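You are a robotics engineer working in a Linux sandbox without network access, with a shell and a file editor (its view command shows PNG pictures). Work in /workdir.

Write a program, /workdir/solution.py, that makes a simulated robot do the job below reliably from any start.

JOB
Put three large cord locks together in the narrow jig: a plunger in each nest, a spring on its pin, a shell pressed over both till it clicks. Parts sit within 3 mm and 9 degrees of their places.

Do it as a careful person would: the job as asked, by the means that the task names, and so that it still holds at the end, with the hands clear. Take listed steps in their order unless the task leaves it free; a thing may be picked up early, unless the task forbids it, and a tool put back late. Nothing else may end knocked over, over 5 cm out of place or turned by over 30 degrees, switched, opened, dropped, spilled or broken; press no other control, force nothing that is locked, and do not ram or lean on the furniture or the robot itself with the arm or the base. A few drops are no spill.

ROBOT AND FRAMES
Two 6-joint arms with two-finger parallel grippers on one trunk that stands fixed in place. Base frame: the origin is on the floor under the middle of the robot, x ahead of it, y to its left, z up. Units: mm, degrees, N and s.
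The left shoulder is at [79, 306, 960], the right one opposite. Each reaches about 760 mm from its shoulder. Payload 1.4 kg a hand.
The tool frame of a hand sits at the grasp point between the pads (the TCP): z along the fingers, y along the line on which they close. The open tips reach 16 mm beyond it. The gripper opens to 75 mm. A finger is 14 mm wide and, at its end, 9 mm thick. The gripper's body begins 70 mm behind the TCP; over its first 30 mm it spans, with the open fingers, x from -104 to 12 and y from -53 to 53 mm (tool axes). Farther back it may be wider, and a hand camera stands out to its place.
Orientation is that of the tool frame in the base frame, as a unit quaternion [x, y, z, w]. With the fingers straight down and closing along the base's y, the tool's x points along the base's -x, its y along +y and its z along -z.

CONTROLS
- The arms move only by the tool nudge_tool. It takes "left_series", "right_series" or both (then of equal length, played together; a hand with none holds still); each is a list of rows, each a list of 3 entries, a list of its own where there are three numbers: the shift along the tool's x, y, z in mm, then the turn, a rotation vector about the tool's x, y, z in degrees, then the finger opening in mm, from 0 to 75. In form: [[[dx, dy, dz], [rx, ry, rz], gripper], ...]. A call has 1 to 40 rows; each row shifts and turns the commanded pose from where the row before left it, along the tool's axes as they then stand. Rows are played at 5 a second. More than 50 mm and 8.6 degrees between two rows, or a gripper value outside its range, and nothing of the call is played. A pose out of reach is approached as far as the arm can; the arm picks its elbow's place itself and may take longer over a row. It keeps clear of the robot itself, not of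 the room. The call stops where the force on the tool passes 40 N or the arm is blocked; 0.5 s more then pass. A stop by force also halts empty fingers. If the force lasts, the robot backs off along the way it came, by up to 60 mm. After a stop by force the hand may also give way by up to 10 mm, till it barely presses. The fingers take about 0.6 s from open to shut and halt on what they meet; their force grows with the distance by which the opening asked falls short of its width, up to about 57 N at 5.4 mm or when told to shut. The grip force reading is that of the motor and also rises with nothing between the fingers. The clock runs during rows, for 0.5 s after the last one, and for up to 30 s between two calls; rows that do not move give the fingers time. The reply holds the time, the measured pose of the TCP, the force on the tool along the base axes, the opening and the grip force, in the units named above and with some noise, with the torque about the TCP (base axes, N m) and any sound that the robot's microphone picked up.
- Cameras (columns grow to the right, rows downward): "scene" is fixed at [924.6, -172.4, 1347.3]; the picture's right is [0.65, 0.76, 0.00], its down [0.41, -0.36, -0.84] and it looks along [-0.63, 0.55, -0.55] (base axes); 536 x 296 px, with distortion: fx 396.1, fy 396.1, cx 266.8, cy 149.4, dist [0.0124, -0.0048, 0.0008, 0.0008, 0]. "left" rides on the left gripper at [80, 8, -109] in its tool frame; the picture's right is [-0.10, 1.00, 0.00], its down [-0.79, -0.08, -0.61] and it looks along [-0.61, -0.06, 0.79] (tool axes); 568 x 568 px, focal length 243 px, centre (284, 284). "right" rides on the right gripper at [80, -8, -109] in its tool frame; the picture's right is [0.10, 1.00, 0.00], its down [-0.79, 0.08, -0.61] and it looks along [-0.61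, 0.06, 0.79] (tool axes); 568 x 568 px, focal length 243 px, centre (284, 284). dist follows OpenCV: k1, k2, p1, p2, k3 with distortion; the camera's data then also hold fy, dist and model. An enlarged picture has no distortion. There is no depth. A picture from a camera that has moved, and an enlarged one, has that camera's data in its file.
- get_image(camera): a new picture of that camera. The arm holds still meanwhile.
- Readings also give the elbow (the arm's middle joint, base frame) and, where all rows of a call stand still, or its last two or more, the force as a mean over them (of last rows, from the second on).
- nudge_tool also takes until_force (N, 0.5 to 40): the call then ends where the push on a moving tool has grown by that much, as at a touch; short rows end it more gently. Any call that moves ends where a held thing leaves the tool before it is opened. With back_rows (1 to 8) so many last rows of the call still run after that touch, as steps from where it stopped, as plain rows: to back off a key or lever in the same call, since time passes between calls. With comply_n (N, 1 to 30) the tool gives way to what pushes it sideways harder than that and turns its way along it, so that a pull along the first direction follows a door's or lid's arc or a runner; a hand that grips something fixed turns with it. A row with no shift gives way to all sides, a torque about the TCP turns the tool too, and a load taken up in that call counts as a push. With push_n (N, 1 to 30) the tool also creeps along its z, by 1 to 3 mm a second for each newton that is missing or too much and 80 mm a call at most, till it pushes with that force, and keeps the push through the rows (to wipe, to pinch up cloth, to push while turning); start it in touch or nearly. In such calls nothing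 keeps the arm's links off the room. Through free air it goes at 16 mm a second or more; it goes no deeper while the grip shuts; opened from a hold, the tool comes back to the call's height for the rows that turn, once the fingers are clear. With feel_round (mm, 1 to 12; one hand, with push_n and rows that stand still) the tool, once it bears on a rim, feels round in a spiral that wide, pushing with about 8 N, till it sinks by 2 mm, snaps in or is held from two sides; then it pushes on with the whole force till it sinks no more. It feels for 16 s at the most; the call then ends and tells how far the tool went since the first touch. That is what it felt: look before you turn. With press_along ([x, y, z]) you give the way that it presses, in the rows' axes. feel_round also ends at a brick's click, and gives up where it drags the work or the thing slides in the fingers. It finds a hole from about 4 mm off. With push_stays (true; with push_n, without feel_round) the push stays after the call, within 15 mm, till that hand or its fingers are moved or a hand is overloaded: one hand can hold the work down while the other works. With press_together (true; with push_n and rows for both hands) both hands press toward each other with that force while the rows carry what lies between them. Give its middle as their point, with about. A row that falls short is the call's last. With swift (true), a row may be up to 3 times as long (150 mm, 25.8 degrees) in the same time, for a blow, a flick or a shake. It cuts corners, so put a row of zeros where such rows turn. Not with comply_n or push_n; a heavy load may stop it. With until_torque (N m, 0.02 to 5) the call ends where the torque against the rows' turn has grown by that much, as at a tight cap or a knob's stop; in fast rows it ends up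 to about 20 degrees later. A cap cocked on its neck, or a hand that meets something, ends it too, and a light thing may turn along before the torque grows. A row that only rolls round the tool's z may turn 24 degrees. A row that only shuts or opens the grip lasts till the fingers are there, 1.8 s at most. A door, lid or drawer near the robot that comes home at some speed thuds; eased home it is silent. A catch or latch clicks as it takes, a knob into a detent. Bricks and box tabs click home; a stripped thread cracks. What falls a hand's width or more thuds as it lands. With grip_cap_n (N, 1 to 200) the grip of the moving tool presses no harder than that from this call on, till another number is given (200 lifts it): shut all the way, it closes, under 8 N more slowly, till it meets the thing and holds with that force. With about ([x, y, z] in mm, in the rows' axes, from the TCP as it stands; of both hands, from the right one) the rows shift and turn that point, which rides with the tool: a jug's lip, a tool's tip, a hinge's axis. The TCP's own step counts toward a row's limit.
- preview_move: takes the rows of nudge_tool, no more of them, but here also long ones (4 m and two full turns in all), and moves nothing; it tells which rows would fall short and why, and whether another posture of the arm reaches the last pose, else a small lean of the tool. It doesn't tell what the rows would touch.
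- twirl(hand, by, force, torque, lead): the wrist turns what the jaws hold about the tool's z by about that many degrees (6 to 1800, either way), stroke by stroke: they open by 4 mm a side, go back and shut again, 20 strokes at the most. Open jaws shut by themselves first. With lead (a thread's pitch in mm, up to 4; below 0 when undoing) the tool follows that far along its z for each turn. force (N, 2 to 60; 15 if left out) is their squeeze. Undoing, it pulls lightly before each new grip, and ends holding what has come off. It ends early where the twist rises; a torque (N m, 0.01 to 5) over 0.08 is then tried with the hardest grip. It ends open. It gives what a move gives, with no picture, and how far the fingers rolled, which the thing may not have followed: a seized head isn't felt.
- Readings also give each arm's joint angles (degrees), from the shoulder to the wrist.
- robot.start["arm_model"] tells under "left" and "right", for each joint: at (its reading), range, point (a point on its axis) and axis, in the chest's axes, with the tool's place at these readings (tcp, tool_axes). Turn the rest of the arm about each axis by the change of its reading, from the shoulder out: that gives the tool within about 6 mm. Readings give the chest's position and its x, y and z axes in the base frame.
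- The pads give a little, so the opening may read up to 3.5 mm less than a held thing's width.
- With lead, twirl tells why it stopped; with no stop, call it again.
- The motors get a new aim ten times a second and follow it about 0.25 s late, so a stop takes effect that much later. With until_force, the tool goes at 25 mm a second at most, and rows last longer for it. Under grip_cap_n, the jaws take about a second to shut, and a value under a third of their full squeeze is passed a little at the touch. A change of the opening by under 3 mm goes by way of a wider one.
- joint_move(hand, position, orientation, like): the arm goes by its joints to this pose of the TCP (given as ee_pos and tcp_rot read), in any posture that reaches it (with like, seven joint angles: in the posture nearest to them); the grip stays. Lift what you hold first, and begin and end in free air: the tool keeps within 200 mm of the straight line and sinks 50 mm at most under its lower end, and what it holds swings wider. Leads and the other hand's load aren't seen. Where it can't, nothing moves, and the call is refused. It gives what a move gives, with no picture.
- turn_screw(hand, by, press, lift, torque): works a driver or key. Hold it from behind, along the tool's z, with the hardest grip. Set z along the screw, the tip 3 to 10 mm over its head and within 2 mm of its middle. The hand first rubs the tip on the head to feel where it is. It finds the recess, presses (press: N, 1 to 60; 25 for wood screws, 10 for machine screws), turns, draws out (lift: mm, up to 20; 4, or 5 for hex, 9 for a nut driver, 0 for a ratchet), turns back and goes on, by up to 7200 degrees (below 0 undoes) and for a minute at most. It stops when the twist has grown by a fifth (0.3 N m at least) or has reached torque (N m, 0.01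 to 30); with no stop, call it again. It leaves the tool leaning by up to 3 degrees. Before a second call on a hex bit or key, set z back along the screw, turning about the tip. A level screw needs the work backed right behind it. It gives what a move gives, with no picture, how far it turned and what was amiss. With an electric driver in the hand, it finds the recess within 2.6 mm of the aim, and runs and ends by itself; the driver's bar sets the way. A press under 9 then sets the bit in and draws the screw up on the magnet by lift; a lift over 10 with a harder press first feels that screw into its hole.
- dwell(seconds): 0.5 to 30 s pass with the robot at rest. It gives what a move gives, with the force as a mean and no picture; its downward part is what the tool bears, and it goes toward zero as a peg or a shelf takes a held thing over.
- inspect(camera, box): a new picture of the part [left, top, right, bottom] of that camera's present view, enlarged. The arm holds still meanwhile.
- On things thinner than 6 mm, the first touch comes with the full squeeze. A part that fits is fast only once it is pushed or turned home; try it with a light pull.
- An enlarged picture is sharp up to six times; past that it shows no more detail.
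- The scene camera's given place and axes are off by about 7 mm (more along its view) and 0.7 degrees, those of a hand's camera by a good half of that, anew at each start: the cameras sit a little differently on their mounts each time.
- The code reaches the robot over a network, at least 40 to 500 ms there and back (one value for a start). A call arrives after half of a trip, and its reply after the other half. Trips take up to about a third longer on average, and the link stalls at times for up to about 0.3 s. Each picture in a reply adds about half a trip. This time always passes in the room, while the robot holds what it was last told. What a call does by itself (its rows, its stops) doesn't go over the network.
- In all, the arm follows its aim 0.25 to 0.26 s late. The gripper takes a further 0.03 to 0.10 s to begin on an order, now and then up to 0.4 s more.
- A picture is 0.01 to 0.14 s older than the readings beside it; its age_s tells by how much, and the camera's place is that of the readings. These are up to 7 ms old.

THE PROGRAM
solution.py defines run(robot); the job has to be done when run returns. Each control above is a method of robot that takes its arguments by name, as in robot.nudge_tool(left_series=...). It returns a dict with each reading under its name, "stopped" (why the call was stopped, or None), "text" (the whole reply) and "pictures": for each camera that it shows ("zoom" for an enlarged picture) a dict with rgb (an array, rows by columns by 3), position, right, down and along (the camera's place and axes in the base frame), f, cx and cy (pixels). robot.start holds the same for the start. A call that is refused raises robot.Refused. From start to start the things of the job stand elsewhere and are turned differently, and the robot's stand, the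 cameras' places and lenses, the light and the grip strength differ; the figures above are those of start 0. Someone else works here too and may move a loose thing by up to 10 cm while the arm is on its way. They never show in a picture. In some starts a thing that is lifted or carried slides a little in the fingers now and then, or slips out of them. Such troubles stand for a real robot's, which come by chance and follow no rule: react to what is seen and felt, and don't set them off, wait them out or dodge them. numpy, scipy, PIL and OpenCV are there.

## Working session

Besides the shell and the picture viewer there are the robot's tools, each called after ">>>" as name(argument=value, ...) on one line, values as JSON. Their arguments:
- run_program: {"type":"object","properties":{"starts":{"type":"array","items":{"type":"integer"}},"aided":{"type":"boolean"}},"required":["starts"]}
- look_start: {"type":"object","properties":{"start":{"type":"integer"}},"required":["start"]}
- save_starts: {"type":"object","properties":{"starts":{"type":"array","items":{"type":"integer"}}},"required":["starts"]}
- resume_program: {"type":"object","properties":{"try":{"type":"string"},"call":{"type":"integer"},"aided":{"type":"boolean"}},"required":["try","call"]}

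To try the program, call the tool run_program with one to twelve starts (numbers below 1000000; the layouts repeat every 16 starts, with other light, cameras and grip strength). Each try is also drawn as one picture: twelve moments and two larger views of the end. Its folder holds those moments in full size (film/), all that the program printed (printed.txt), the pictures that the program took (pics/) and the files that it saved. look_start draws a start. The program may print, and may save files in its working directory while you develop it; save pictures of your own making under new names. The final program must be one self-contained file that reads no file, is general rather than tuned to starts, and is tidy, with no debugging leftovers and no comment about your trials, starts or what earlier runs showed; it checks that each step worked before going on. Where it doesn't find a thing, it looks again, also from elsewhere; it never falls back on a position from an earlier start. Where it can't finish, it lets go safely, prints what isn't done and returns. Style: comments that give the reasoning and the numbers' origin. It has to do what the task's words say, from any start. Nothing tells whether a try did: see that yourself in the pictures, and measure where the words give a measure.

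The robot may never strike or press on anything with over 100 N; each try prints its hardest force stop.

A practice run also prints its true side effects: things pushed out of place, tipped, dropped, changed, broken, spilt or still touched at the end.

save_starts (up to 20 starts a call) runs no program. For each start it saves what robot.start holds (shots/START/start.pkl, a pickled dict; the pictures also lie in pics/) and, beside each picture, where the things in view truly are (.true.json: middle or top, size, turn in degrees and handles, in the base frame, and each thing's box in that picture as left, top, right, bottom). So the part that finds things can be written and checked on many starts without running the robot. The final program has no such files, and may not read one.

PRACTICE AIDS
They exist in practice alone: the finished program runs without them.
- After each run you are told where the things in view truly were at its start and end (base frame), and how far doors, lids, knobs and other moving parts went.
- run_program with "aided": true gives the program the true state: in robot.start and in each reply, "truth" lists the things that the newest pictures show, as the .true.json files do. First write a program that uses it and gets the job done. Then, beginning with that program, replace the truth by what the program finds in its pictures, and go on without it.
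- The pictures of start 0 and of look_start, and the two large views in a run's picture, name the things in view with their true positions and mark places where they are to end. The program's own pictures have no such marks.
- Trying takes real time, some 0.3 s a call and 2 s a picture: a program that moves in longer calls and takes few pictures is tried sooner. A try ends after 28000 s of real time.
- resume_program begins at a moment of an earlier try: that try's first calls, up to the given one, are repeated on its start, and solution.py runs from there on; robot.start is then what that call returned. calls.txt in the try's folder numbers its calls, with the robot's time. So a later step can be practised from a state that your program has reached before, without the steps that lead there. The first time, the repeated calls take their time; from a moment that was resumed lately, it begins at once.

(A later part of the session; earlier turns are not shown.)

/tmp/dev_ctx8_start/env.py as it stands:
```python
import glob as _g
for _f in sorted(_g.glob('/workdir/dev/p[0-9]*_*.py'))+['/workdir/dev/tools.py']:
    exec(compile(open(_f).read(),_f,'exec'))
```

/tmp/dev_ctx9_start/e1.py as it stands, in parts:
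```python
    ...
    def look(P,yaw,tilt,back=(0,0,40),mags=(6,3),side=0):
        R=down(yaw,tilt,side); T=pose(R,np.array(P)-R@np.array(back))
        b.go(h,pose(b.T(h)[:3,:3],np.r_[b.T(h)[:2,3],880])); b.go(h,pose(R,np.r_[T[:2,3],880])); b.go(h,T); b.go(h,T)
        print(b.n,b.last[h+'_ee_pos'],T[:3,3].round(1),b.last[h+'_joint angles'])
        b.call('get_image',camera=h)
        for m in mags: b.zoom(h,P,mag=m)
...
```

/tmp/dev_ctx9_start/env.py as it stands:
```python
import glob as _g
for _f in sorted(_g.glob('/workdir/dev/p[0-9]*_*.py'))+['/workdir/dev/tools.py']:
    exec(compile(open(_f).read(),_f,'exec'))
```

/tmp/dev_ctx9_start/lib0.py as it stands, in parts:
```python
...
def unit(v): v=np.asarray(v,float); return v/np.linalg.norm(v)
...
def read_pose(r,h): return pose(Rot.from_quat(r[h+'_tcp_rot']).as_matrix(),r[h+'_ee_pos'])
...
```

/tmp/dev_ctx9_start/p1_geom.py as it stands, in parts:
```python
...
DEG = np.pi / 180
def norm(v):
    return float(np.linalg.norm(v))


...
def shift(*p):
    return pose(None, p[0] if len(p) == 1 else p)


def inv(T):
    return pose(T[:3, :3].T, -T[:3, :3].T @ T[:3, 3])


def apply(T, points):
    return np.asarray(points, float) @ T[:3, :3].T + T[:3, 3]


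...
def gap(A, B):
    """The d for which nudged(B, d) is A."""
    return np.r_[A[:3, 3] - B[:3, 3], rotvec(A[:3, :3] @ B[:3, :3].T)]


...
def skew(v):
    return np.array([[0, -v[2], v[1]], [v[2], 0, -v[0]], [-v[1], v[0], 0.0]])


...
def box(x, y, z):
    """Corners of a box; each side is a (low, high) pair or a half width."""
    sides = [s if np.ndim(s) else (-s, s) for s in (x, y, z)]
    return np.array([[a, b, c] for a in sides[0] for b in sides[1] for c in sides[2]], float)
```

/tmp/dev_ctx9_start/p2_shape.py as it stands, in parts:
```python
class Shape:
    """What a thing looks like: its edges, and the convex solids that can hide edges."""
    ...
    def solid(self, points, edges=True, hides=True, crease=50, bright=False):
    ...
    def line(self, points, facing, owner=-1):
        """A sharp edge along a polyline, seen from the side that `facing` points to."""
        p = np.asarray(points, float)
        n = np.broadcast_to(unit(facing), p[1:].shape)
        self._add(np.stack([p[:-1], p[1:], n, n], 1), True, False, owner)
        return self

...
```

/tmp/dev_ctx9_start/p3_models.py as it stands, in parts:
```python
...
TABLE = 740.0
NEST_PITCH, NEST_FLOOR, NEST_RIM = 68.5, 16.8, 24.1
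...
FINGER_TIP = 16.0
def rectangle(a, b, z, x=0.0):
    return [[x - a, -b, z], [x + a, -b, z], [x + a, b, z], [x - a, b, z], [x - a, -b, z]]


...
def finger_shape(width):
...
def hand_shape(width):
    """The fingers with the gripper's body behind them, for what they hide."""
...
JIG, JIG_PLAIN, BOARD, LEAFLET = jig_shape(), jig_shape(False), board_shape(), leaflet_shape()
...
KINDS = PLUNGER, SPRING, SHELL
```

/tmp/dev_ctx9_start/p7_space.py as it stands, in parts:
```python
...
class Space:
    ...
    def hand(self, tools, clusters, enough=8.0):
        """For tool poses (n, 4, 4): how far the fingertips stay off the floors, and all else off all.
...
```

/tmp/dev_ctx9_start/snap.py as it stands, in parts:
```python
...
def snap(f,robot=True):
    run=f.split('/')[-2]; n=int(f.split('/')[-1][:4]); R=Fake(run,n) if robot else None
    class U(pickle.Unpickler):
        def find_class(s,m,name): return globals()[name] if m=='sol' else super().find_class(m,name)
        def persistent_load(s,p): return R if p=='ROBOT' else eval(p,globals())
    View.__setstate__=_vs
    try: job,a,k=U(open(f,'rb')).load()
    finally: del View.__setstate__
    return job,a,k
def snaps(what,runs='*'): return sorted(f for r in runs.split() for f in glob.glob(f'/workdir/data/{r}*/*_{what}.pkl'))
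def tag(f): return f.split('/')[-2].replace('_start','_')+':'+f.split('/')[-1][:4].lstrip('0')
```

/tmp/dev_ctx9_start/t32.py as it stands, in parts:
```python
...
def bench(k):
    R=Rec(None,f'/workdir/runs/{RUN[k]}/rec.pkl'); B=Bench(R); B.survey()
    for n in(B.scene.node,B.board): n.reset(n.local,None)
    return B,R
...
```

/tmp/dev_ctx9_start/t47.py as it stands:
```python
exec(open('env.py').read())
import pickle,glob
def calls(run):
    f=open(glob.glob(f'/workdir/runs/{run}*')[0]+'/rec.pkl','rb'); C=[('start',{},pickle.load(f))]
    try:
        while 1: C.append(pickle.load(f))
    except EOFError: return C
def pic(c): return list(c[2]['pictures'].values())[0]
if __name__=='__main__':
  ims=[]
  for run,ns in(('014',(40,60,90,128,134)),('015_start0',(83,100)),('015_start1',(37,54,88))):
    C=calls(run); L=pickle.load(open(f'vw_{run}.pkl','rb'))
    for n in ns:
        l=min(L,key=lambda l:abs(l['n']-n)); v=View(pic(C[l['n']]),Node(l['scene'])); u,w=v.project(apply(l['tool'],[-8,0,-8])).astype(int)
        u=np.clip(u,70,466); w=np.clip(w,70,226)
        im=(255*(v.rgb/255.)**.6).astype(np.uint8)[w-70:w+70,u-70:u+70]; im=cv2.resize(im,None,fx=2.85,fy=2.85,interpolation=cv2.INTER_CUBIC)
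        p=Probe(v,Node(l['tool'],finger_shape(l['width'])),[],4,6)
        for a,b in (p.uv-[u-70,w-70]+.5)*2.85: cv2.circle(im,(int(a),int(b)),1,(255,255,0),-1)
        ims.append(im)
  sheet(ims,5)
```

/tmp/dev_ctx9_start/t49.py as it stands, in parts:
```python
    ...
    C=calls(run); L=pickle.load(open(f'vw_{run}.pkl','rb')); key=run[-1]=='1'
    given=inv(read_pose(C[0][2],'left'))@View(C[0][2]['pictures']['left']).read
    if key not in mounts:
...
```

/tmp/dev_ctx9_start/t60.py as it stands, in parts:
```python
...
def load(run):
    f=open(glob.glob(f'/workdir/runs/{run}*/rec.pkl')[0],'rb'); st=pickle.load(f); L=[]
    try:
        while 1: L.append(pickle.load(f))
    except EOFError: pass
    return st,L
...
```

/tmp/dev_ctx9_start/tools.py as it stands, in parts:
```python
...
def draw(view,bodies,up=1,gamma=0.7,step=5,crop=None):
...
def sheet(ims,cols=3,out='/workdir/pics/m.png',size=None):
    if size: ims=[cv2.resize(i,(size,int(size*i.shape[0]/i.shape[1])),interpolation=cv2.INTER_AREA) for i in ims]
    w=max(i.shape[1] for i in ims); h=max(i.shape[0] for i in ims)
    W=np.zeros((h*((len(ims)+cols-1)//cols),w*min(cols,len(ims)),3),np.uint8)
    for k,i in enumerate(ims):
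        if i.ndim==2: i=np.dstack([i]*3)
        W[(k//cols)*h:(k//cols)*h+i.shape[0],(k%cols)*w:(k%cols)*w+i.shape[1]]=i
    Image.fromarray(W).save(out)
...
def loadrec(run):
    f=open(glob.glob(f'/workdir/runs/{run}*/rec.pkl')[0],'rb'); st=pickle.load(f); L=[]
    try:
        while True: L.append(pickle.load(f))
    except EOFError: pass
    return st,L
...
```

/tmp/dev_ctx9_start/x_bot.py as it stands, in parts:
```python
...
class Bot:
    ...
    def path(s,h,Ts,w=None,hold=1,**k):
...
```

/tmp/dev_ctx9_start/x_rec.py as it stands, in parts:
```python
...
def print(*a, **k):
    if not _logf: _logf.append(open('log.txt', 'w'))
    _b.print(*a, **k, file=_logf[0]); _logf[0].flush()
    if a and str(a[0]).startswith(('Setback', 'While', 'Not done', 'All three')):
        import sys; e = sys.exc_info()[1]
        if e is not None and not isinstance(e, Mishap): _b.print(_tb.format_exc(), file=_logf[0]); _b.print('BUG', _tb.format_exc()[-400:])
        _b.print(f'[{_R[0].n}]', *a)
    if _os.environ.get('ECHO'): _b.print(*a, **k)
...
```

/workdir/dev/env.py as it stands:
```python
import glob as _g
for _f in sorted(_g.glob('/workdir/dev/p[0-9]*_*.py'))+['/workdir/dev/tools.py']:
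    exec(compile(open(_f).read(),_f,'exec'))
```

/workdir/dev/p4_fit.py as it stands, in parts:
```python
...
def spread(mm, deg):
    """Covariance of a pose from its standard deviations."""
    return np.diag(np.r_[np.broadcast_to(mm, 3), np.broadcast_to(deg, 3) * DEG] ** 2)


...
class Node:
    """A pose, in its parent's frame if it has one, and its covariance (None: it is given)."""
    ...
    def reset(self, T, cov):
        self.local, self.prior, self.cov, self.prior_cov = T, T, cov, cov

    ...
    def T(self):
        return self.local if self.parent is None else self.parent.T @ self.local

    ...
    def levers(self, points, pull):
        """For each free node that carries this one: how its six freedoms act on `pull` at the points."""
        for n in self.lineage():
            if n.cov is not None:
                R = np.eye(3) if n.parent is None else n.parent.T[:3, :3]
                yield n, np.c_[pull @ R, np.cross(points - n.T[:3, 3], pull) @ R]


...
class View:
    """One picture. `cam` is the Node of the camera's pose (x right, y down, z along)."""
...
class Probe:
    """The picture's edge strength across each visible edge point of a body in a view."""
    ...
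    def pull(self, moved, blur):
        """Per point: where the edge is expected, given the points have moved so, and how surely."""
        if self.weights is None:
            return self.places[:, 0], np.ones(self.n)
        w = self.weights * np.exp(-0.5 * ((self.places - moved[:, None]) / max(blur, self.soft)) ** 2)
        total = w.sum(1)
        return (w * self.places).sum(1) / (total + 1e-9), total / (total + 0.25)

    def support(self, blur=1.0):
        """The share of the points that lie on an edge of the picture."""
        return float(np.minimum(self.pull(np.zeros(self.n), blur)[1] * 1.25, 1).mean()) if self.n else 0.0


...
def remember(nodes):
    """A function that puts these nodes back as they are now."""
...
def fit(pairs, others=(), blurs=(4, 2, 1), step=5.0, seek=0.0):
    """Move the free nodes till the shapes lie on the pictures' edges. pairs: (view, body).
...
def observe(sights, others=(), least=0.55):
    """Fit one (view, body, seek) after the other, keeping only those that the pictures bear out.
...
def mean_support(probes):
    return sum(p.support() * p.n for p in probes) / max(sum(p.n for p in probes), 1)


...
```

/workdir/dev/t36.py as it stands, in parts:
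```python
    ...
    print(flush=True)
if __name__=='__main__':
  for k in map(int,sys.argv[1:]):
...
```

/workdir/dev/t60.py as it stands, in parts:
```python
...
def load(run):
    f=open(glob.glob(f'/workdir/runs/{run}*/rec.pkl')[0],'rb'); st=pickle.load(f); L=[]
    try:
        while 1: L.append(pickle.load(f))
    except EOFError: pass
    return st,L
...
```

```bash
cd /workdir/dev; cat > u1.py <<'E'
# finger fits in the scene view: own-only pose vs with fingers
from snap import *
def prep(f):
    job,(bodies,*sh),k=snap(f); B,arm,held=job.bench,job.arm,job.held
    middle=np.mean([apply(arm.tool.T,FINGER_TIP*Z)]+[b.T[:3,3] for b in bodies],0)
    own,scene=arm.look(middle,45),B.scene.look(middle,40)
    return job,B,arm,bodies,own,scene,middle,bool(sh and sh[0])
if __name__=='__main__':
  for f in snaps('watch',sys.argv[1]):
    try: job,B,arm,bodies,own,scene,middle,sh=prep(f)
    except Exception as e: print(tag(f),repr(e)); continue
    tip=lambda:apply(arm.tool.T,FINGER_TIP*Z)
    los=unit(tip()-own.cam.T[:3,3]); t0=tip()
    def sd():
        J=np.c_[np.eye(3),-skew(tip()-arm.tool.T[:3,3])]; return np.sqrt(los@J@arm.tool.cov@J.T@los)
    s0=sd()
    pairs=[(own,b) for b in(B.jig,B.board) if Probe(own,b,B.things,2,3.).n>=10]
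    r=observe([(v,b,2) for v,b in pairs],B.things); pairs=[p for p,x in zip(pairs,r) if x]
    t1=tip(); s1=sd(); back=remember([arm.tool]); out=[]
    p=Probe(scene,arm.body,B.things,4,4.); sup0=p.support()
    for seek in(0,2):
        pr=fit(pairs+[(scene,arm.body)],B.things,step=4.,seek=seek); out.append(f'{(tip()-t1)@los:5.1f}/{norm(tip()-t1):.1f} s{pr[-1].support()*100:.0f}'); back()
    print(tag(f),arm.hand[0],'held' if job.held else 'free',bodies[-1].kind.name[:2],f'sd {s0:.2f} own{len(pairs)} {(t1-t0)@los:5.1f} sd {s1:.2f} n{p.n} s{sup0*100:.0f} |',' | '.join(out))
E
export OMP_NUM_THREADS=1; timeout 500 python u1.py 027_start6
```

```text
027_6:56 l free pl sd 0.63 own0   0.0 sd 0.63 n34 s85 |  -0.1/0.8 s98 |  -0.1/0.8 s98
027_6:59 l free pl sd 0.65 own0   0.0 sd 0.65 n23 s98 |  -0.4/0.5 s100 |  -0.4/0.5 s100
027_6:63 l free pl sd 0.57 own0   0.0 sd 0.57 n32 s99 |   0.2/0.3 s99 |   0.2/0.3 s99
027_6:66 l free pl sd 0.56 own0   0.0 sd 0.56 n23 s100 |  -0.1/0.1 s100 |  -0.1/0.1 s100
027_6:70 l held pl sd 0.56 own0   0.0 sd 0.56 n16 s100 |   0.0/0.3 s100 |   0.0/0.3 s100
027_6:75 l held pl sd 0.26 own1  -0.7 sd 0.13 n83 s88 |   0.2/0.2 s93 |   0.2/0.2 s93
027_6:78 l held pl sd 0.68 own1  -2.4 sd 0.14 n85 s61 |   1.3/1.4 s84 |   1.4/1.4 s85
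027_6:84 l held pl sd 0.33 own1  -0.4 sd 0.12 n83 s81 |   0.2/0.2 s86 |   0.2/0.2 s87
027_6:87 l held pl sd 0.28 own1  -0.4 sd 0.12 n87 s73 |   0.2/0.2 s78 |   0.2/0.2 s78
027_6:90 l held pl sd 0.37 own1  -0.7 sd 0.12 n81 s71 |   0.3/0.3 s77 |   0.3/0.3 s77
027_6:154 r free sp sd 0.88 own2  -0.7 sd 0.38 n86 s70 |   0.8/0.9 s92 |   0.8/0.9 s92
027_6:157 r free sp sd 0.50 own2  -0.3 sd 0.36 n81 s84 |   0.6/0.6 s95 |   0.6/0.6 s95
027_6:161 r held sp sd 0.53 own2  -0.0 sd 0.29 n80 s83 |   0.4/0.4 s88 |   0.4/0.4 s88
027_6:165 r held sp sd 0.19 own1  -0.5 sd 0.12 n85 s71 |   0.5/0.5 s83 |   0.5/0.5 s86
027_6:168 r held sp sd 0.46 own1  -1.7 sd 0.15 n85 s64 |   0.0/0.0 s64 |   0.0/0.0 s64
027_6:172 r held sp sd 0.26 own1  -0.4 sd 0.14 n87 s63 |  -0.0/0.0 s63 |  -0.0/0.0 s63
027_6:175 r held sp sd 0.23 own1  -0.3 sd 0.13 n86 s62 |  -0.1/0.1 s63 |  -0.1/0.1 s63
027_6:178 r held sp sd 0.32 own1  -0.3 sd 0.15 n85 s65 |  -0.0/0.0 s65 |  -0.0/0.0 s65
027_6:182 r held sp sd 0.39 own1  -0.2 sd 0.14 n85 s63 |  -0.0/0.0 s63 |  -0.1/0.1 s63
027_6:186 r held sp sd 0.25 own1  -0.2 sd 0.13 n86 s57 |  -0.0/0.0 s58 |  -0.0/0.0 s58
```

```bash
cd /workdir/dev; cat > u2.py <<'E'
# conflict between own-camera depth and scene fingers: free the mount along the line of sight
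from u1 import *
for f in snaps('watch',sys.argv[1]):
    try: job,B,arm,bodies,own,scene,middle,sh=prep(f)
    except Exception as e: print(tag(f),repr(e)); continue
    m=arm.camera.node; los=unit(FINGER_TIP*Z-m.local[:3,3]); M0=m.local
    pairs=[(own,b) for b in(B.jig,B.board) if Probe(own,b,B.things,2,3.).n>=10]
    r=observe([(v,b,2) for v,b in pairs],B.things); pairs=[p for p,x in zip(pairs,r) if x]
    if not pairs: continue
    back=remember([arm.tool]); res=[]
    for d in(0,1.5):
        back(); cov=spread(0.01,0.001); cov[:3,:3]+=9*np.outer(los,los); m.reset(shift(-d*los)@M0,cov); m.prior=M0
        arm.tool.local=shift(d*arm.tool.T[:3,:3]@los)@arm.tool.local
        pr=fit(pairs+[(scene,arm.body)],B.things,step=4.); res.append((pr[-1].support(),(m.local[:3,3]-M0[:3,3])@los,np.sqrt(los@m.cov[:3,:3]@los),pr[0].support()))
    s,d,sd,so=max(res)
    print(tag(f),arm.hand[0],'held' if job.held else 'free',bodies[-1].kind.name[:2],''.join('j' if b is B.jig else 'b' for v,b in pairs),f'own{so*100:.0f} fng{s*100:.0f} mount {d:5.1f} sd {sd:.2f}',f'h {apply(arm.tool.T,FINGER_TIP*Z)[2]-TABLE:.0f} tilt {np.arccos(-arm.tool.T[2,2])/DEG:.0f} f {arm.camera.whole.f:.1f}')
E
export OMP_NUM_THREADS=1; cat /tmp/d1.txt /tmp/d2.txt; timeout 550 python u2.py "027_start6 022_start0" | cut -c1-90
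```

```text
022_0:36 AttributeError("'Arm' object has no attribute 'idle'")
022_0:39 AttributeError("'Arm' object has no attribute 'idle'")
022_0:42 AttributeError("'Arm' object has no attribute 'idle'")
022_0:46 AttributeError("'Arm' object has no attribute 'idle'")
022_0:50 AttributeError("'Arm' object has no attribute 'idle'")
022_0:53 AttributeError("'Arm' object has no attribute 'idle'")
022_0:56 AttributeError("'Arm' object has no attribute 'idle'")
022_0:71 AttributeError("'Arm' object has no attribute 'idle'")
022_0:74 AttributeError("'Arm' object has no attribute 'idle'")
022_0:78 AttributeError("'Arm' object has no attribute 'idle'")
022_0:82 AttributeError("'Arm' object has no attribute 'idle'")
022_0:85 AttributeError("'Arm' object has no attribute 'idle'")
022_0:88 AttributeError("'Arm' object has no attribute 'idle'")
022_0:91 AttributeError("'Arm' object has no attribute 'idle'")
022_0:95 AttributeError("'Arm' object has no attribute 'idle'")
022_0:99 AttributeError("'Arm' object has no attribute 'idle'")
022_0:102 AttributeError("'Arm' object has no attribute 'idle'")
022_0:105 AttributeError("'Arm' object has no attribute 'idle'")
022_0:118 AttributeError("'Arm' object has no attribute 'idle'")
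022_0:121 AttributeError("'Arm' object has no attribute 'idle'")
022_0:125 AttributeError("'Arm' object has no attribute 'idle'")
022_0:129 AttributeError("'Arm' object has no attribute 'idle'")
022_0:133 AttributeError("'Arm' object has no attribute 'idle'")
022_0:137 AttributeError("'Arm' object has no attribute 'idle'")
022_0:140 AttributeError("'Arm' object has no attribute 'idle'")
022_0:143 AttributeError("'Arm' object has no attribute 'idle'")
022_0:146 AttributeError("'Arm' object has no attribute 'idle'")
022_0:149 AttributeError("'Arm' object has no attribute 'idle'")
022_0:152 AttributeError("'Arm' object has no attribute 'idle'")
022_0:155 AttributeError("'Arm' object has no attribute 'idle'")
022_0:172 AttributeError("'Arm' object has no attribute 'idle'")
022_0:175 AttributeError("'Arm' object has no attribute 'idle'")
022_0:185 AttributeError("'Arm' object has no attribute 'idle'")
022_0:188 AttributeError("'Arm' object has no attribute 'idle'")
022_0:192 AttributeError("'Arm' object has no attribute 'idle'")
022_0:196 AttributeError("'Arm' object has no attribute 'idle'")
022_0:199 AttributeError("'Arm' object has no attribute 'idle'")
022_0:202 AttributeError("'Arm' object has no attribute 'idle'")
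022_0:205 AttributeError("'Arm' object has no attribute 'idle'")
022_0:208 AttributeError("'Arm' object has no attribute 'idle'")
022_0:221 AttributeError("'Arm' object has no attribute 'idle'")
022_0:224 AttributeError("'Arm' object has no attribute 'idle'")
022_0:228 AttributeError("'Arm' object has no attribute 'idle'")
022_0:232 AttributeError("'Arm' object has no attribute 'idle'")
022_0:235 AttributeError("'Arm' object has no attribute 'idle'")
022_0:238 AttributeError("'Arm' object has no attribute 'idle'")
022_0:241 AttributeError("'Arm' object has no attribute 'idle'")
022_0:256 AttributeError("'Arm' object has no attribute 'idle'")
022_0:259 AttributeError("'Arm' object has no attribute 'idle'")
022_0:262 AttributeError("'Arm' object has no attribute 'idle'")
022_0:266 AttributeError("'Arm' object has no attribute 'idle'")
022_0:270 AttributeError("'Arm' object has no attribute 'idle'")
022_0:273 AttributeError("'Arm' object has no attribute 'idle'")
022_0:276 AttributeError("'Arm' object has no attribute 'idle'")
022_0:280 AttributeError("'Arm' object has no attribute 'idle'")
022_0:284 AttributeError("'Arm' object has no attribute 'idle'")
022_0:287 AttributeError("'Arm' object has no attribute 'idle'")
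022_0:290 AttributeError("'Arm' object has no attribute 'idle'")
022_0:293 AttributeError("'Arm' object has no attribute 'idle'")
022_0:306 AttributeError("'Arm' object has no attribute 'idle'")
022_0:309 AttributeError("'Arm' object has no attribute 'idle'")
022_0:312 AttributeError("'Arm' object has no attribute 'idle'")
022_0:316 AttributeError("'Arm' object has no attribute 'idle'")
022_0:320 AttributeError("'Arm' object has no attribute 'idle'")
022_0:324 AttributeError("'Arm' object has no attribute 'idle'")
022_0:328 AttributeError("'Arm' object has no attribute 'idle'")
022_0:331 AttributeError("'Arm' object has no attribute 'idle'")
022_0:370 AttributeError("'Arm' object has no attribute 'idle'")
022_0:373 AttributeError("'Arm' object has no attribute 'idle'")
022_0:377 AttributeError("'Arm' object has no attribute 'idle'")
022_0:381 AttributeError("'Arm' object has no attribute 'idle'")
022_0:384 AttributeError("'Arm' object has no attribute 'idle'")
022_0:387 AttributeError("'Arm' object has no attribute 'idle'")
022_0:391 AttributeError("'Arm' object has no attribute 'idle'")
022_0:395 AttributeError("'Arm' object has no attribute 'idle'")
022_0:398 AttributeError("'Arm' object has no attribute 'idle'")
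022_0:402 AttributeError("'Arm' object has no attribute 'idle'")
027_6:75 l held pl j own91 fng94 mount  -1.2 sd 0.22 h 55 tilt 48 f 242.7
027_6:78 l held pl j own86 fng96 mount  -3.1 sd 0.26 h 45 tilt 51 f 242.7
027_6:84 l held pl j own89 fng93 mount  -1.1 sd 0.23 h 42 tilt 51 f 242.7
027_6:87 l held pl j own87 fng92 mount  -1.6 sd 0.23 h 43 tilt 52 f 242.7
027_6:90 l held pl j own88 fng95 mount  -1.9 sd 0.24 h 37 tilt 51 f 242.7
027_6:154 r free sp jb own88 fng93 mount  -0.9 sd 0.41 h 23 tilt 46 f 242.7
027_6:157 r free sp jb own89 fng95 mount  -1.1 sd 0.52 h 10 tilt 45 f 242.7
027_6:161 r held sp jb own92 fng88 mount  -0.6 sd 0.37 h 34 tilt 45 f 242.7
027_6:165 r held sp j own91 fng93 mount  -2.7 sd 0.19 h 65 tilt 44 f 242.7
027_6:168 r held sp j own89 fng91 mount  -2.7 sd 0.18 h 53 tilt 46 f 242.7
027_6:172 r held sp j own89 fng61 mount  -0.6 sd 0.18 h 54 tilt 46 f 242.7
027_6:175 r held sp j own91 fng60 mount  -0.4 sd 0.18 h 53 tilt 46 f 242.7
027_6:178 r held sp j own90 fng66 mount  -1.2 sd 0.20 h 50 tilt 45 f 242.7
027_6:182 r held sp j own90 fng77 mount  -2.2 sd 0.18 h 53 tilt 46 f 242.7
027_6:186 r held sp j own90 fng58 mount  -0.2 sd 0.18 h 55 tilt 46 f 242.7
027_6:189 r held sp j own90 fng64 mount  -0.1 sd 0.17 h 52 tilt 46 f 242.7
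027_6:192 r held sp j own90 fng62 mount  -1.0 sd 0.20 h 50 tilt 45 f 242.7
027_6:196 r held sp j own90 fng86 mount  -2.2 sd 0.17 h 52 tilt 46 f 242.7
027_6:202 r held sp j own90 fng85 mount  -2.0 sd 0.17 h 54 tilt 46 f 242.7
027_6:206 r held sp j own90 fng60 mount  -0.2 sd 0.18 h 54 tilt 46 f 242.7
027_6:211 r held sp j own92 fng92 mount  -2.8 sd 0.19 h 56 tilt 49 f 242.7
027_6:214 r held sp j own92 fng85 mount  -2.5 sd 0.20 h 52 tilt 49 f 242.7
027_6:218 r held sp j own93 fng82 mount  -2.7 sd 0.19 h 52 tilt 50 f 242.7
027_6:222 r held sp j own97 fng90 mount   0.1 sd 0.61 h 78 tilt 49 f 242.7
```

```bash
cd /workdir/dev; cat > u3.py <<'E'
from u1 import *
ims=[]
for name in sys.argv[1:]:
    r,n=name.split(':'); f=f'/workdir/data/{r.replace("_","_start")}/{int(n):04d}_watch.pkl'
    job,B,arm,bodies,own,scene,middle,sh=prep(f)
    m=arm.camera.node; los=unit(FINGER_TIP*Z-m.local[:3,3]); M0=m.local
    observe([(own,B.jig,2)],B.things); d=2
    cov=spread(0.01,0.001); cov[:3,:3]+=9*np.outer(los,los); m.reset(shift(-d*los)@M0,cov); m.prior=M0
    arm.tool.local=shift(d*arm.tool.T[:3,:3]@los)@arm.tool.local
    fit([(own,B.jig),(scene,arm.body)],B.things,step=4.); print((m.local[:3,3]-M0[:3,3])@los)
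    m.reset(M0,None)
    ims.append(draw(own,[B.jig,*bodies],up=3,step=14,crop=(0,0,568,330),gamma=0.55))
sheet(ims,1,size=1500)
E
export OMP_NUM_THREADS=1; python u3.py 027_6:168 027_6:78
```

```text
-2.6989024813425613
-3.098448178167502
```

View /workdir/pics/m.png

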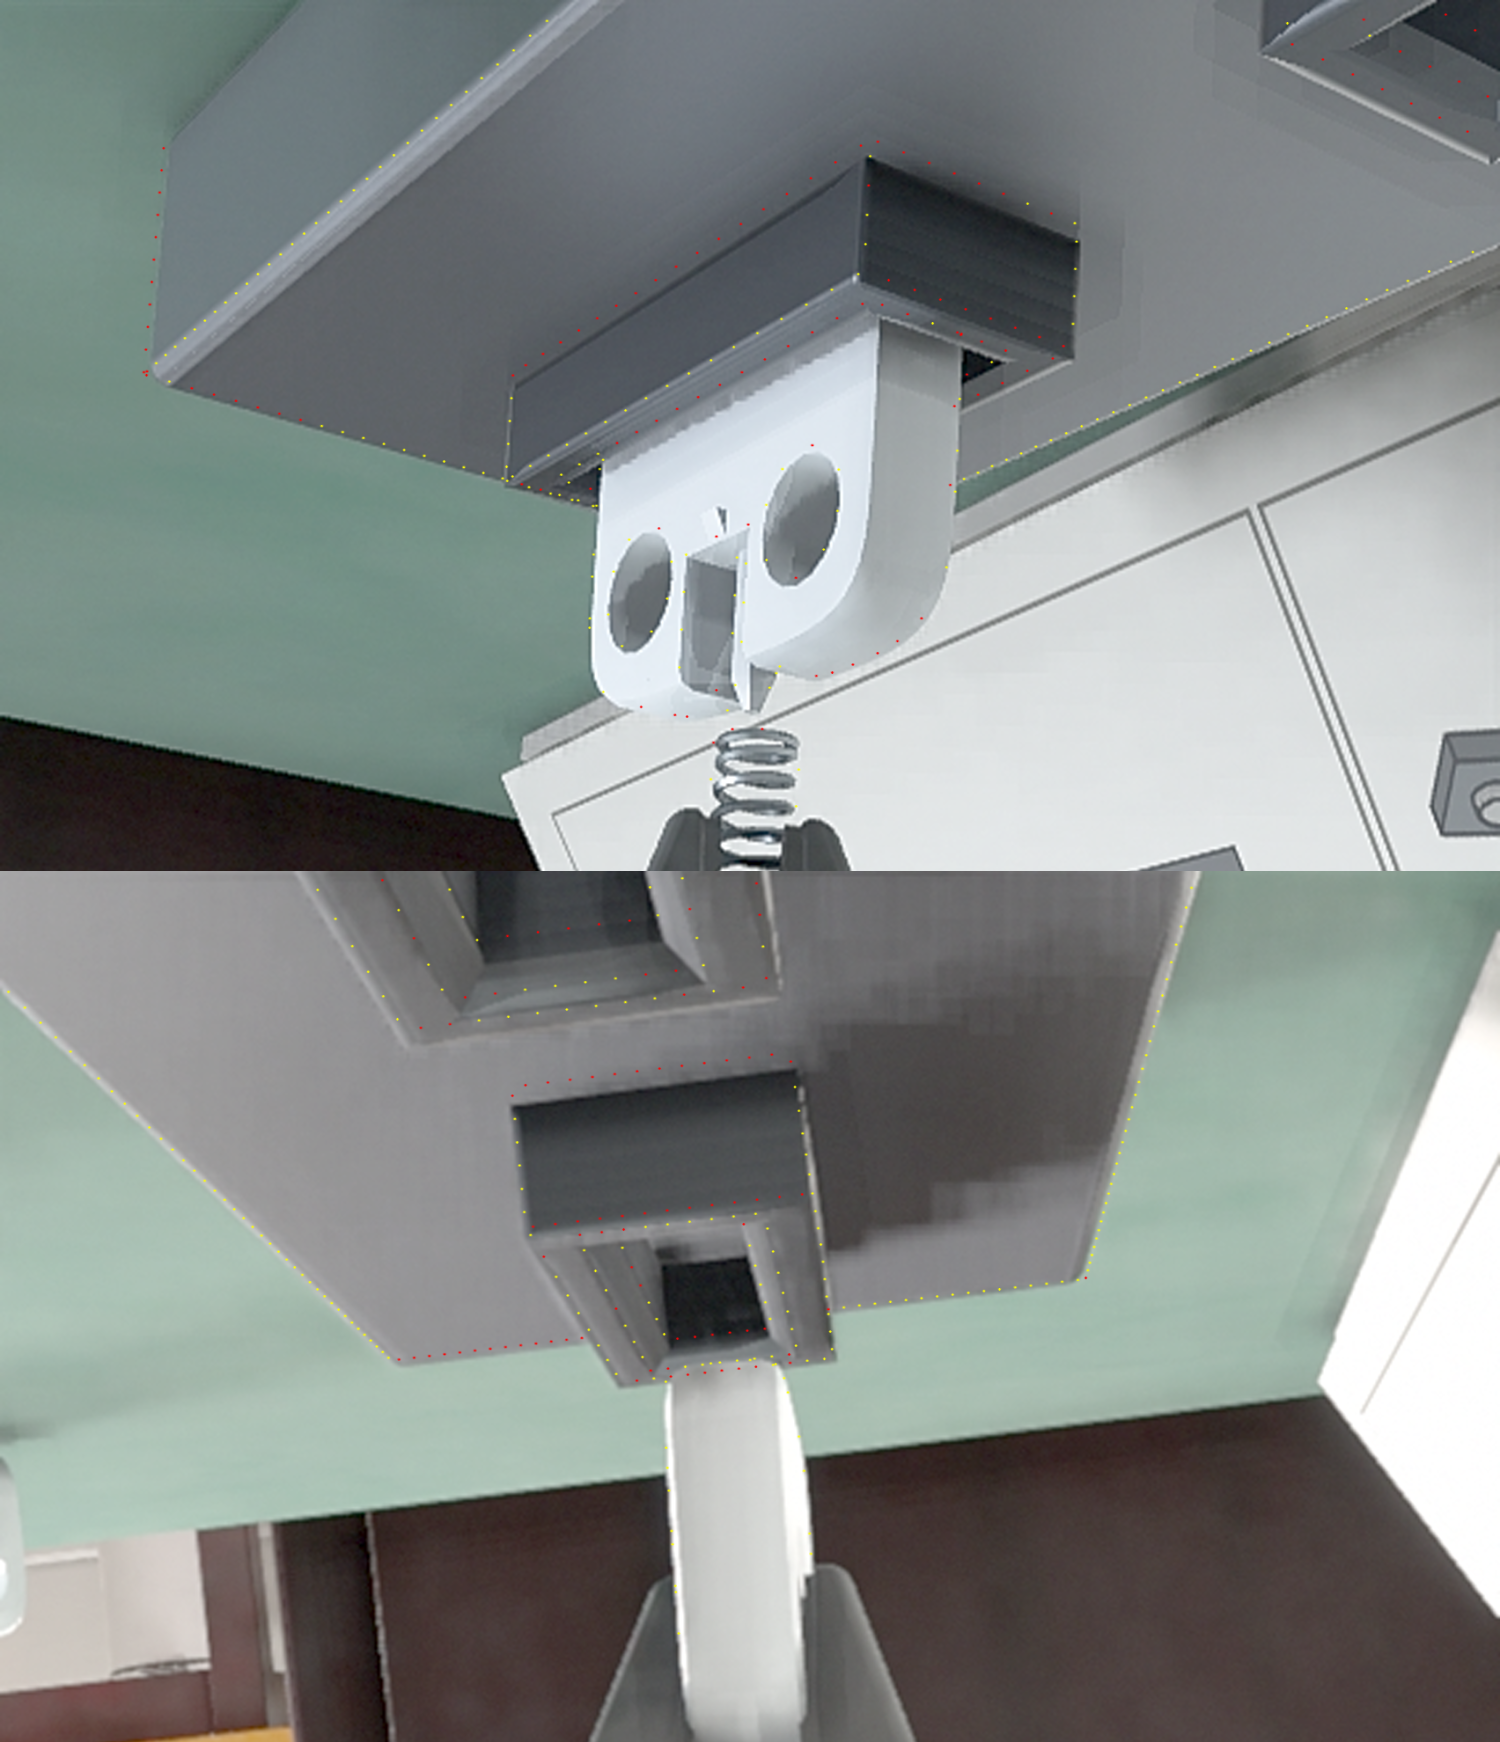

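```bash
cd /workdir/dev; python - <<'E'
s=open('snap.py').read()
s=s.replace("    return job,a,k\n","    for arm in job.bench.arms:\n        if not hasattr(arm,'idle'): arm.idle=np.zeros(6,bool)\n    return job,a,k\n",1)
open('snap.py','w').write(s)
E
cat /tmp/d1.txt /tmp/d2.txt; export OMP_NUM_THREADS=1; timeout 570 python u2.py "022_start0 026 025" > /tmp/u2.txt; python - <<'E'
import collections,numpy as np
D=collections.defaultdict(list)
for l in open('/tmp/u2.txt'):
    w=l.split()
    if 'mount' not in w: continue
    if int(w[6][3:])>=85: D[w[0].split(':')[0],w[1],w[4],w[2],w[3]].append((float(w[8]),float(w[10])))
for k,v in sorted(D.items()): v=np.array(v); print(*k,len(v),'med',np.median(v[:,0]).round(1),'range',v[:,0].min(),v[:,0].max(),'sd',np.median(v[:,1]))
E
```

```text
022_0 l b free pl 3 med -0.6 range -0.6 -0.5 sd 0.25
022_0 l b free sp 1 med 2.2 range 2.2 2.2 sd 0.62
022_0 l b held pl 1 med -0.5 range -0.5 -0.5 sd 0.3
022_0 l b held sp 1 med -0.6 range -0.6 -0.6 sd 0.81
022_0 l j free sh 1 med -0.5 range -0.5 -0.5 sd 0.74
022_0 l j held pl 3 med -2.4 range -2.5 -1.3 sd 0.39
022_0 l jb free sh 3 med -0.3 range -0.7 -0.3 sd 0.21
022_0 l jb held pl 3 med -2.2 range -2.4 -2.2 sd 0.21
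022_0 l jb held sh 12 med -2.0 range -2.3 0.1 sd 0.215
022_0 l jb held sp 25 med -0.9 range -2.2 -0.2 sd 0.23
```

```bash
cd /workdir/dev; cat /tmp/d1.txt /tmp/d2.txt; ls /workdir/data; cat t49.py | head -60; cat > u4.py <<'E'
from snap import *
for run in sys.argv[1:]:
    st,L=loadrec(run) if 0 else (None,None)
    f=open(glob.glob(f'/workdir/runs/{run}*/rec.pkl')[0],'rb'); st=pickle.load(f); L=[pickle.load(f) for _ in range(6)]
    for hand in('left','right'):
        i=[k for k,(nm,kw,r) in enumerate(L) if nm=='inspect' and kw['camera']==hand][0]; w=L[i-1][2][hand+'_width']
        M0=inv(read_pose(st,hand))@View(st['pictures'][hand]).read; los=unit(FINGER_TIP*Z-M0[:3,3]); m=Node(M0,None,spread(4,0.5))
        wide=lambda w:(View(st['pictures'][hand],m),Node(np.eye(4),finger_shape(w))); close=lambda w:(View(L[i][2]['pictures']['zoom'],m),Node(np.eye(4),finger_shape(w)))
        out=[]
        def rep(name,pr): out.append(f'{name} {(m.local[:3,3]-M0[:3,3])@los:5.1f}±{np.sqrt(los@m.cov[:3,:3]@los):.1f} s{min(p.support() for p in pr)*100:.0f}')
        w0=min(st[hand+'_width'],75)
        fit([wide(w0)],blurs=(6,4,2,1),step=3,seek=10); rep('as is',fit([wide(w0),close(w)],blurs=(4,2,1,1),step=3,seek=3))
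        rep('75/14',fit([wide(75),close(14)],blurs=(2,1,1),step=3)); keep=m.local
        rep('wide',fit([wide(75)],blurs=(2,1,1),step=3)); m.local=keep
        rep('close',fit([close(14)],blurs=(2,1,1),step=3))
        print(run,hand[0],st[hand+'_width'],w,' | '.join(out))
E
export OMP_NUM_THREADS=1; python u4.py 022_start0 022_start8 025_start24 026_start24 026_start8 027_start5 027_start6 020_start13
```

```text
[33] Setback: the plunger does not lie where it was seen
[106] Setback: the spring does not lie where it was seen
[129] Setback: the spring does not lie where it was seen
[220] Setback: the spring has turned in the fingers
[267] Setback: the spring has turned in the fingers
[329] Setback: the spring has turned in the fingers
[341] Setback: the spring is not where it should be
[401] Setback: the fingers did not get round the spring
[446] Setback: the fingers did not get round the spring
[450] Not done: the spring of nest 3.
[450] Not done: the shell of nest 3.
calls 450 time 812.1 setbacks {2: 9} MB 1778 cpu 386
027_start6 done 450
bash: line 341:  8528 Killed                     timeout 1500 python dump.py $r
022_start0
026_start8
027_start6
exec(open('t47.py').read().split("if __name__")[0])
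KIND={k.name:k for k in KINDS}
# corners of one finger: station x (front-inner, front-outer, back-outer, back-inner) x (x,y,z)
V=np.array([[[f,i,z],[f,o,z],[b,o,z],[b,i,z]] for z,b,f,i,o in FINGER],float); V[2,2:,0]-=1.5; V[1,2:,0]-=1
def make(V,width):
    s=Shape()
    for side in(-1,1):
        P=(V+[0,width/2,0])*[1,side,1]; s.solid(np.r_[P[0],P[1]],crease=180).solid(np.r_[P[1],P[2]],crease=180)
    s.cuts=[([-200,-200,-200],[200,200,-25]),([-200,-200,V[1,0,2]-.4],[200,200,V[1,0,2]+.4])]; return s
data=[]; mounts={}
for run in('014','015_start0','015_start1'):
    C=calls(run); L=pickle.load(open(f'vw_{run}.pkl','rb')); key=run[-1]=='1'
    given=inv(read_pose(C[0][2],'left'))@View(C[0][2]['pictures']['left']).read
    if key not in mounts:
        mounts[key]=Node(inv(L[0]['mount']),None,spread(4,.5)); mounts[key].prior=inv(given); mounts[key].given=given
        for rep in range(3): data.append((key,View(C[0][2]['pictures']['left'],Node(np.eye(4))),np.eye(4),C[0][2]['left_width'],[]))
        data.append((key,View(pic(C[2]),Node(np.eye(4))),np.eye(4),C[1][2]['left_width'],[]))
    for l in L:
        cam=Node(l['tool']@l['mount'],None,spread(1,.3)); own=View(pic(C[l['n']-1]),cam,[Node(l['tool'],hand_shape(l['width']))]); jig=Node(l['jig'],JIG)
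        parts=[Node(T,KIND[k].shape) for k,T in l['parts']]
        if Probe(own,jig,parts,2).n<200: continue
        fit([(own,jig)],parts,(2,1)); own.blockers=[]; own=own.frozen()
        data+=[(key,own,cam.T,l['width'],parts),(key,View(pic(C[l['n']]),Node(l['scene'])),cam.T,l['width'],parts)]
print(len(data))
E_=[(s*4+c,s*4+4+c) for s in(0,1) for c in range(4)]+[(8+c,8+(c+1)%4) for c in range(4)]; E_=np.array(E_)
B=[]  # basis of the shape changes
for s in range(3):
    for c in range(4):
        for a in(0,1): b=np.zeros_like(V); b[s,c,a]=1; B.append(b)
b=np.zeros_like(V); b[1,:,2]=1; B.append(b); B=np.array(B).reshape(len(B),12,3); V0=V.copy(); P=np.zeros(len(B))
for blur in(4,3,2,1.5,1,1):
    size=12+len(B); H0=np.zeros((size,size)); g0=np.zeros(size); rows=[]; sup=[]
    for k,m in enumerate(mounts.values()): H0[6*k:6*k+6,6*k:6*k+6]=np.linalg.inv(m.prior_cov); g0[6*k:6*k+6]=np.linalg.inv(m.prior_cov)@gap(m.prior,m.local)
    H0[12:,12:]=np.eye(len(B))/1.5**2; g0[12:]=-P/1.5**2
    gauge=np.r_[np.zeros(12),B[:,8,0]+B[:,11,0]]; H0+=np.outer(gauge,gauge)*1e4; g0-=gauge*1e4*(V[2,0,0]+V[2,3,0])
    for key,view,cam,width,parts in data:
        m=mounts[key]; m.parent=Node(cam); body=Node(np.eye(4),make(V,width),parent=m)
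        p=Probe(view,body,parts,2.5*blur+2,5); sup.append(p.support())
        if not p.n: continue
        J=np.zeros((p.n,size)); k=list(mounts).index(key); J[:,6*k:6*k+6]=next(body.levers(p.points,p.lever))[1]
        loc=apply(inv(body.T),p.points); side=np.sign(loc[:,1]); loc[:,1]=abs(loc[:,1])-width/2; pl=p.lever@body.T[:3,:3]; pl[:,1]*=side
        a=V.reshape(12,3)[E_[:,0]]; d=V.reshape(12,3)[E_[:,1]]-a; t=np.clip(((loc[:,None]-a)*d).sum(2)/(d*d).sum(1),0,1)
        dist=np.linalg.norm(a+t[...,None]*d-loc[:,None],axis=2); j=dist.argmin(1); t=t[np.arange(p.n),j]
        J[:,12:]=((B[:,E_[j,0]]*(1-t)[:,None]+B[:,E_[j,1]]*t[:,None])*pl).sum(2).T; J[dist.min(1)>.5]=0
        rows.append((p,J*1,0.3 if view.size[1]>400 and norm(cam[:3,3])>0 else 1))
    d=np.zeros(size)
    for _ in range(8):
        H,g=H0.copy(),g0.copy()
        for p,J,w in rows:
            t,s=p.pull(J@d,blur); JW=J.T*(w*s/max(2.,blur)**2); H+=JW@J; g+=JW@t
        d=np.linalg.solve(H,g)
    for k,m in enumerate(mounts.values()): m.local=nudged(m.local,d[6*k:6*k+6])
    P+=d[12:]; V=V0+np.tensordot(P,B,1).reshape(V.shape)
    own=[s for s,x in zip(sup,data) if x[1].size[1]>400]; sc=[s for s,x in zip(sup,data) if x[1].size[1]<400]; print(blur,np.mean(own).round(2),np.mean(sc).round(2))
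print(V); print(np.sqrt(np.diag(np.linalg.inv(H)))[12:]); [print(showgap(inv(m.local),m.given)) for m in mounts.values()]; print(np.round(sc,2))
022_start0 l 75.1 14.1 as is   2.0±0.3 s92 | 75/14   2.6±0.3 s91 | wide   1.5±0.7 s98 | close   3.4±0.4 s91
022_start0 r 74.9 14.4 as is   2.1±0.3 s95 | 75/14   4.7±0.3 s95 | wide   3.5±0.6 s99 | close   5.3±0.4 s96
022_start8 l 75.0 13.8 as is   3.2±0.3 s88 | 75/14   1.7±0.4 s76 | wide   5.4±0.6 s99 | close   0.3±0.4 s89
022_start8 r 75.0 14.1 as is  -5.9±0.3 s95 | 75/14  -5.2±0.3 s96 | wide  -3.7±0.7 s98 | close  -5.6±0.4 s96Traceback (most recent call last):
  File "/workdir/dev/u4.py", line 6, in <module>
    i=[k for k,(nm,kw,r) in enumerate(L) if nm=='inspect' and kw['camera']==hand][0]; w=L[i-1][2][hand+'_width']
      ~~~~~~~~~~~~~~~~~~~~~~~~~~~~~~~~~~~~~~~~~~~~~~~~~~~~~~~~~~~~~~~~~~~~~~~~~~~^^^
IndexError: list index out of range
```

```bash
cd /workdir/dev; cat > u5.py <<'E'
# bundle adjustment of the jig's shape from hand close-ups
from u1 import *
def make(P):
    c=P['c']; L,W=P['L'],P['W']
    shape = Shape().solid(np.r_[box(L-c,W,(0,NEST_FLOOR-c)),box(L,W-c,(0,NEST_FLOOR-c)),box(L-c,W-c,(0,NEST_FLOOR))],crease=P['cr'])
    shape.cuts = [([-106, -27, -1], [106, 27, 0.5])]
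    for side in (-1, 1): shape.solid(box((side * 105.1, side * P['e']), P['ew'], (0, P['eh'])))
    A,Bq,R=P['a'],P['b'],P['rim']
    for x in NEST_PITCH * np.arange(-1, 2):
        shape.solid(box((x - A, x + A), Bq, (NEST_FLOOR, R)), hides=False)
        shape.line(rectangle(P['a1'], P['b1'], R, x), Z).line(rectangle(P['a2'], P['b2'], P['z2'], x), Z)
        for side in (-1, 1):
            for (a, b), (c_, d) in ((((-A, A), (P['b2'], Bq)), ((-A, A), (P['b1'], Bq))),(((P['a2'], A), (-Bq, Bq)), ((P['a1'], A), (-Bq, Bq)))):
                shape.solid(np.r_[box(a, b, (NEST_FLOOR, P['z2'])), box(c_, d, (NEST_FLOOR, R))] * [side, side, 1] + [x, 0, 0], edges=False)
    return shape
P=dict(c=0.7,cr=30,L=105.1,W=26.,e=127.4,ew=12.,eh=3.6,a=19.65,b=7.18,rim=24.1,a1=17.1,b1=4.94,a2=15.8,b2=3.5,z2=22.5)
if __name__=='__main__':
  if not os.path.exists('/workdir/data/jigviews.pkl') or len(sys.argv)>1:
    V=[]; seen=[]
    for f in snaps('watch'):
        job,a,k=snap(f,False); T=inv(job.bench.jig.T)@job.arm.tool.T
        if abs(T[1,3])>70 or any(norm(gap(T,S)[:3])<7 and norm(gap(T,S)[3:])<.1 for S in seen): continue
        try: job,B,arm,bodies,own,scene,middle,sh=prep(f)
        except Exception: continue
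        if not observe([(own,B.jig,2)],B.things)[0] or Probe(own,B.jig,B.things,4,4.).n<250: continue
        seen.append(T); Ji=inv(B.jig.T)
        V.append((tag(f),own.rgb,own.f,own.c,Ji@own.cam.T,Ji@arm.tool.T,arm.width,[(p.kind.name,Ji@p.T) for p in B.parts]))
    pickle.dump(V,open('/workdir/data/jigviews.pkl','wb'))
  V=pickle.load(open('/workdir/data/jigviews.pkl','rb')); print(len(V))
  K={k.name:k for k in KINDS}; data=[]
  for t,rgb,f,c,cam,tool,w,parts in V:
    v=View(dict(rgb=rgb,f=f,cx=c[0]+.5,cy=c[1]+.5,right=cam[:3,0],down=cam[:3,1],along=cam[:3,2],position=cam[:3,3]),Node(cam,None,spread(4,1.5)),[Node(tool,hand_shape(w))])
    data.append((v,[Node(T,K[k].shape) for k,T in parts]))
  free='c L W a b rim a1 b1 a2 b2 z2 e ew eh'.split(); P0=dict(P); jig=Node(np.eye(4),JIG)
  print('old',np.mean([mean_support(fit([(v,jig)],o,(2,1),4.)) for v,o in data]).round(3)); old=[v.cam.T for v,o in data]
  for blur in(3,2,1.5,1,1):
    jig.shape=make(P); eps=.05; pert=[make(dict(P,**{k:P[k]+eps})) for k in free]; n=len(free)
    H=np.eye(n)/.7**2; g=np.array([P0[k]-P[k] for k in free])/.7**2; sup=[]
    for v,o in data:
        fit([(v,jig)],o,(blur,),4.); p=Probe(v,jig,o,2.5*blur+2,4.); sup.append(p.support()); eye=v.cam.T[:3,3]
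        J=np.zeros((p.n,n+6)); J[:,n:]=next(v.cam.levers(p.points,-p.lever))[1]
        for k,s in enumerate(pert):
            a,b,n0,n1=s.edges.transpose(1,0,2); d=b-a
            t=np.clip(((p.points[:,None]-a)*d).sum(2)/(d*d).sum(1),0,1); q=a+t[...,None]*d-p.points[:,None]
            dist=np.linalg.norm(q,axis=2); J[:,k]=(q[np.arange(p.n),dist.argmin(1)]*p.lever).sum(1)/eps
        t,s=p.pull(np.zeros(p.n),blur); JW=J.T*(s/4); A=JW@J; b=JW@t; A[n:,n:]+=np.linalg.inv(spread(4,1.5)); G=A[:n,n:]@np.linalg.inv(A[n:,n:])
        H+=A[:n,:n]-G@A[n:,:n]; g+=b[:n]-G@b[n:]
    d=np.linalg.solve(H,g)*1.5
    for k,x in zip(free,d): P[k]+=x
    print(blur,np.mean(sup).round(3),' '.join(f'{k}={P[k]:.2f}' for k in free))
  print([round(float((v.cam.T[:3,3]-T[:3,3])@T[:3,2]),1) for (v,o),T in zip(data,old)]); print([x[0] for x in V])
E
cat /tmp/d1.txt /tmp/d2.txt | grep -v Setback; ls /workdir/data; free -m | head -2; export OMP_NUM_THREADS=1; timeout 580 python u5.py
```

```text
[450] Not done: the spring of nest 3.
[450] Not done: the shell of nest 3.
calls 450 time 812.1 setbacks {2: 9} MB 1778 cpu 386
027_start6 done 450
bash: line 341:  8528 Killed                     timeout 1500 python dump.py $r
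022_start0
026_start24
026_start8
027_start6
               total        used        free      shared  buff/cache   available
Mem:            3987        1309        2528          13         373        2677
53
old 0.902
3 0.84 c=0.60 L=105.19 W=26.09 a=19.61 b=7.32 rim=23.75 a1=17.01 b1=4.65 a2=15.87 b2=3.46 z2=22.30 e=127.10 ew=11.94 eh=3.44
2 0.882 c=0.71 L=105.28 W=26.17 a=19.63 b=7.35 rim=23.68 a1=17.01 b1=4.60 a2=15.86 b2=3.46 z2=22.20 e=127.25 ew=12.03 eh=3.40
1.5 0.901 c=0.81 L=105.38 W=26.20 a=19.66 b=7.37 rim=23.67 a1=17.02 b1=4.60 a2=15.84 b2=3.45 z2=22.17 e=127.50 ew=12.07 eh=3.27
1 0.911 c=0.85 L=105.39 W=26.19 a=19.69 b=7.38 rim=23.67 a1=17.01 b1=4.62 a2=15.82 b2=3.43 z2=22.16 e=127.56 ew=12.08 eh=3.19
1 0.912 c=0.88 L=105.40 W=26.18 a=19.70 b=7.39 rim=23.67 a1=17.01 b1=4.63 a2=15.81 b2=3.43 z2=22.15 e=127.60 ew=12.07 eh=3.16
[-0.1, -0.0, -0.1, 0.6, -0.9, -0.9, 0.2, -0.5, -0.7, -0.8, 0.5, -0.2, 0.1, 0.0, 0.0, 0.1, 1.1, 4.3, 5.0, 1.7, 1.5, 3.4, -0.6, -0.3, -0.0, -0.9, -0.7, -0.7, 0.5, 2.4, 0.1, -0.1, 1.1, -0.9, -1.0, -0.5, -0.5, -0.8, -0.2, -0.4, -0.6, 1.1, 0.5, 0.4, 0.4, 0.7, 0.8, 0.7, 1.5, 1.6, 1.0, 1.9, 1.8]
['022_0:50', '022_0:53', '022_0:56', '022_0:74', '022_0:82', '022_0:85', '022_0:95', '022_0:99', '022_0:102', '022_0:105', '022_0:129', '022_0:137', '022_0:140', '022_0:149', '022_0:152', '022_0:155', '022_0:196', '022_0:199', '022_0:208', '022_0:232', '022_0:235', '022_0:241', '022_0:270', '022_0:273', '022_0:280', '022_0:284', '022_0:287', '022_0:293', '022_0:306', '022_0:309', '022_0:316', '022_0:320', '022_0:324', '022_0:381', '022_0:384', '022_0:391', '022_0:395', '022_0:398', '022_0:402', '022_0:438', '022_0:441', '022_0:531', '022_0:534', '022_0:546', '022_0:549', '022_0:552', '026_8:82', '026_8:85', '027_6:75', '027_6:78', '027_6:90', '027_6:165',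 '027_6:168']
```

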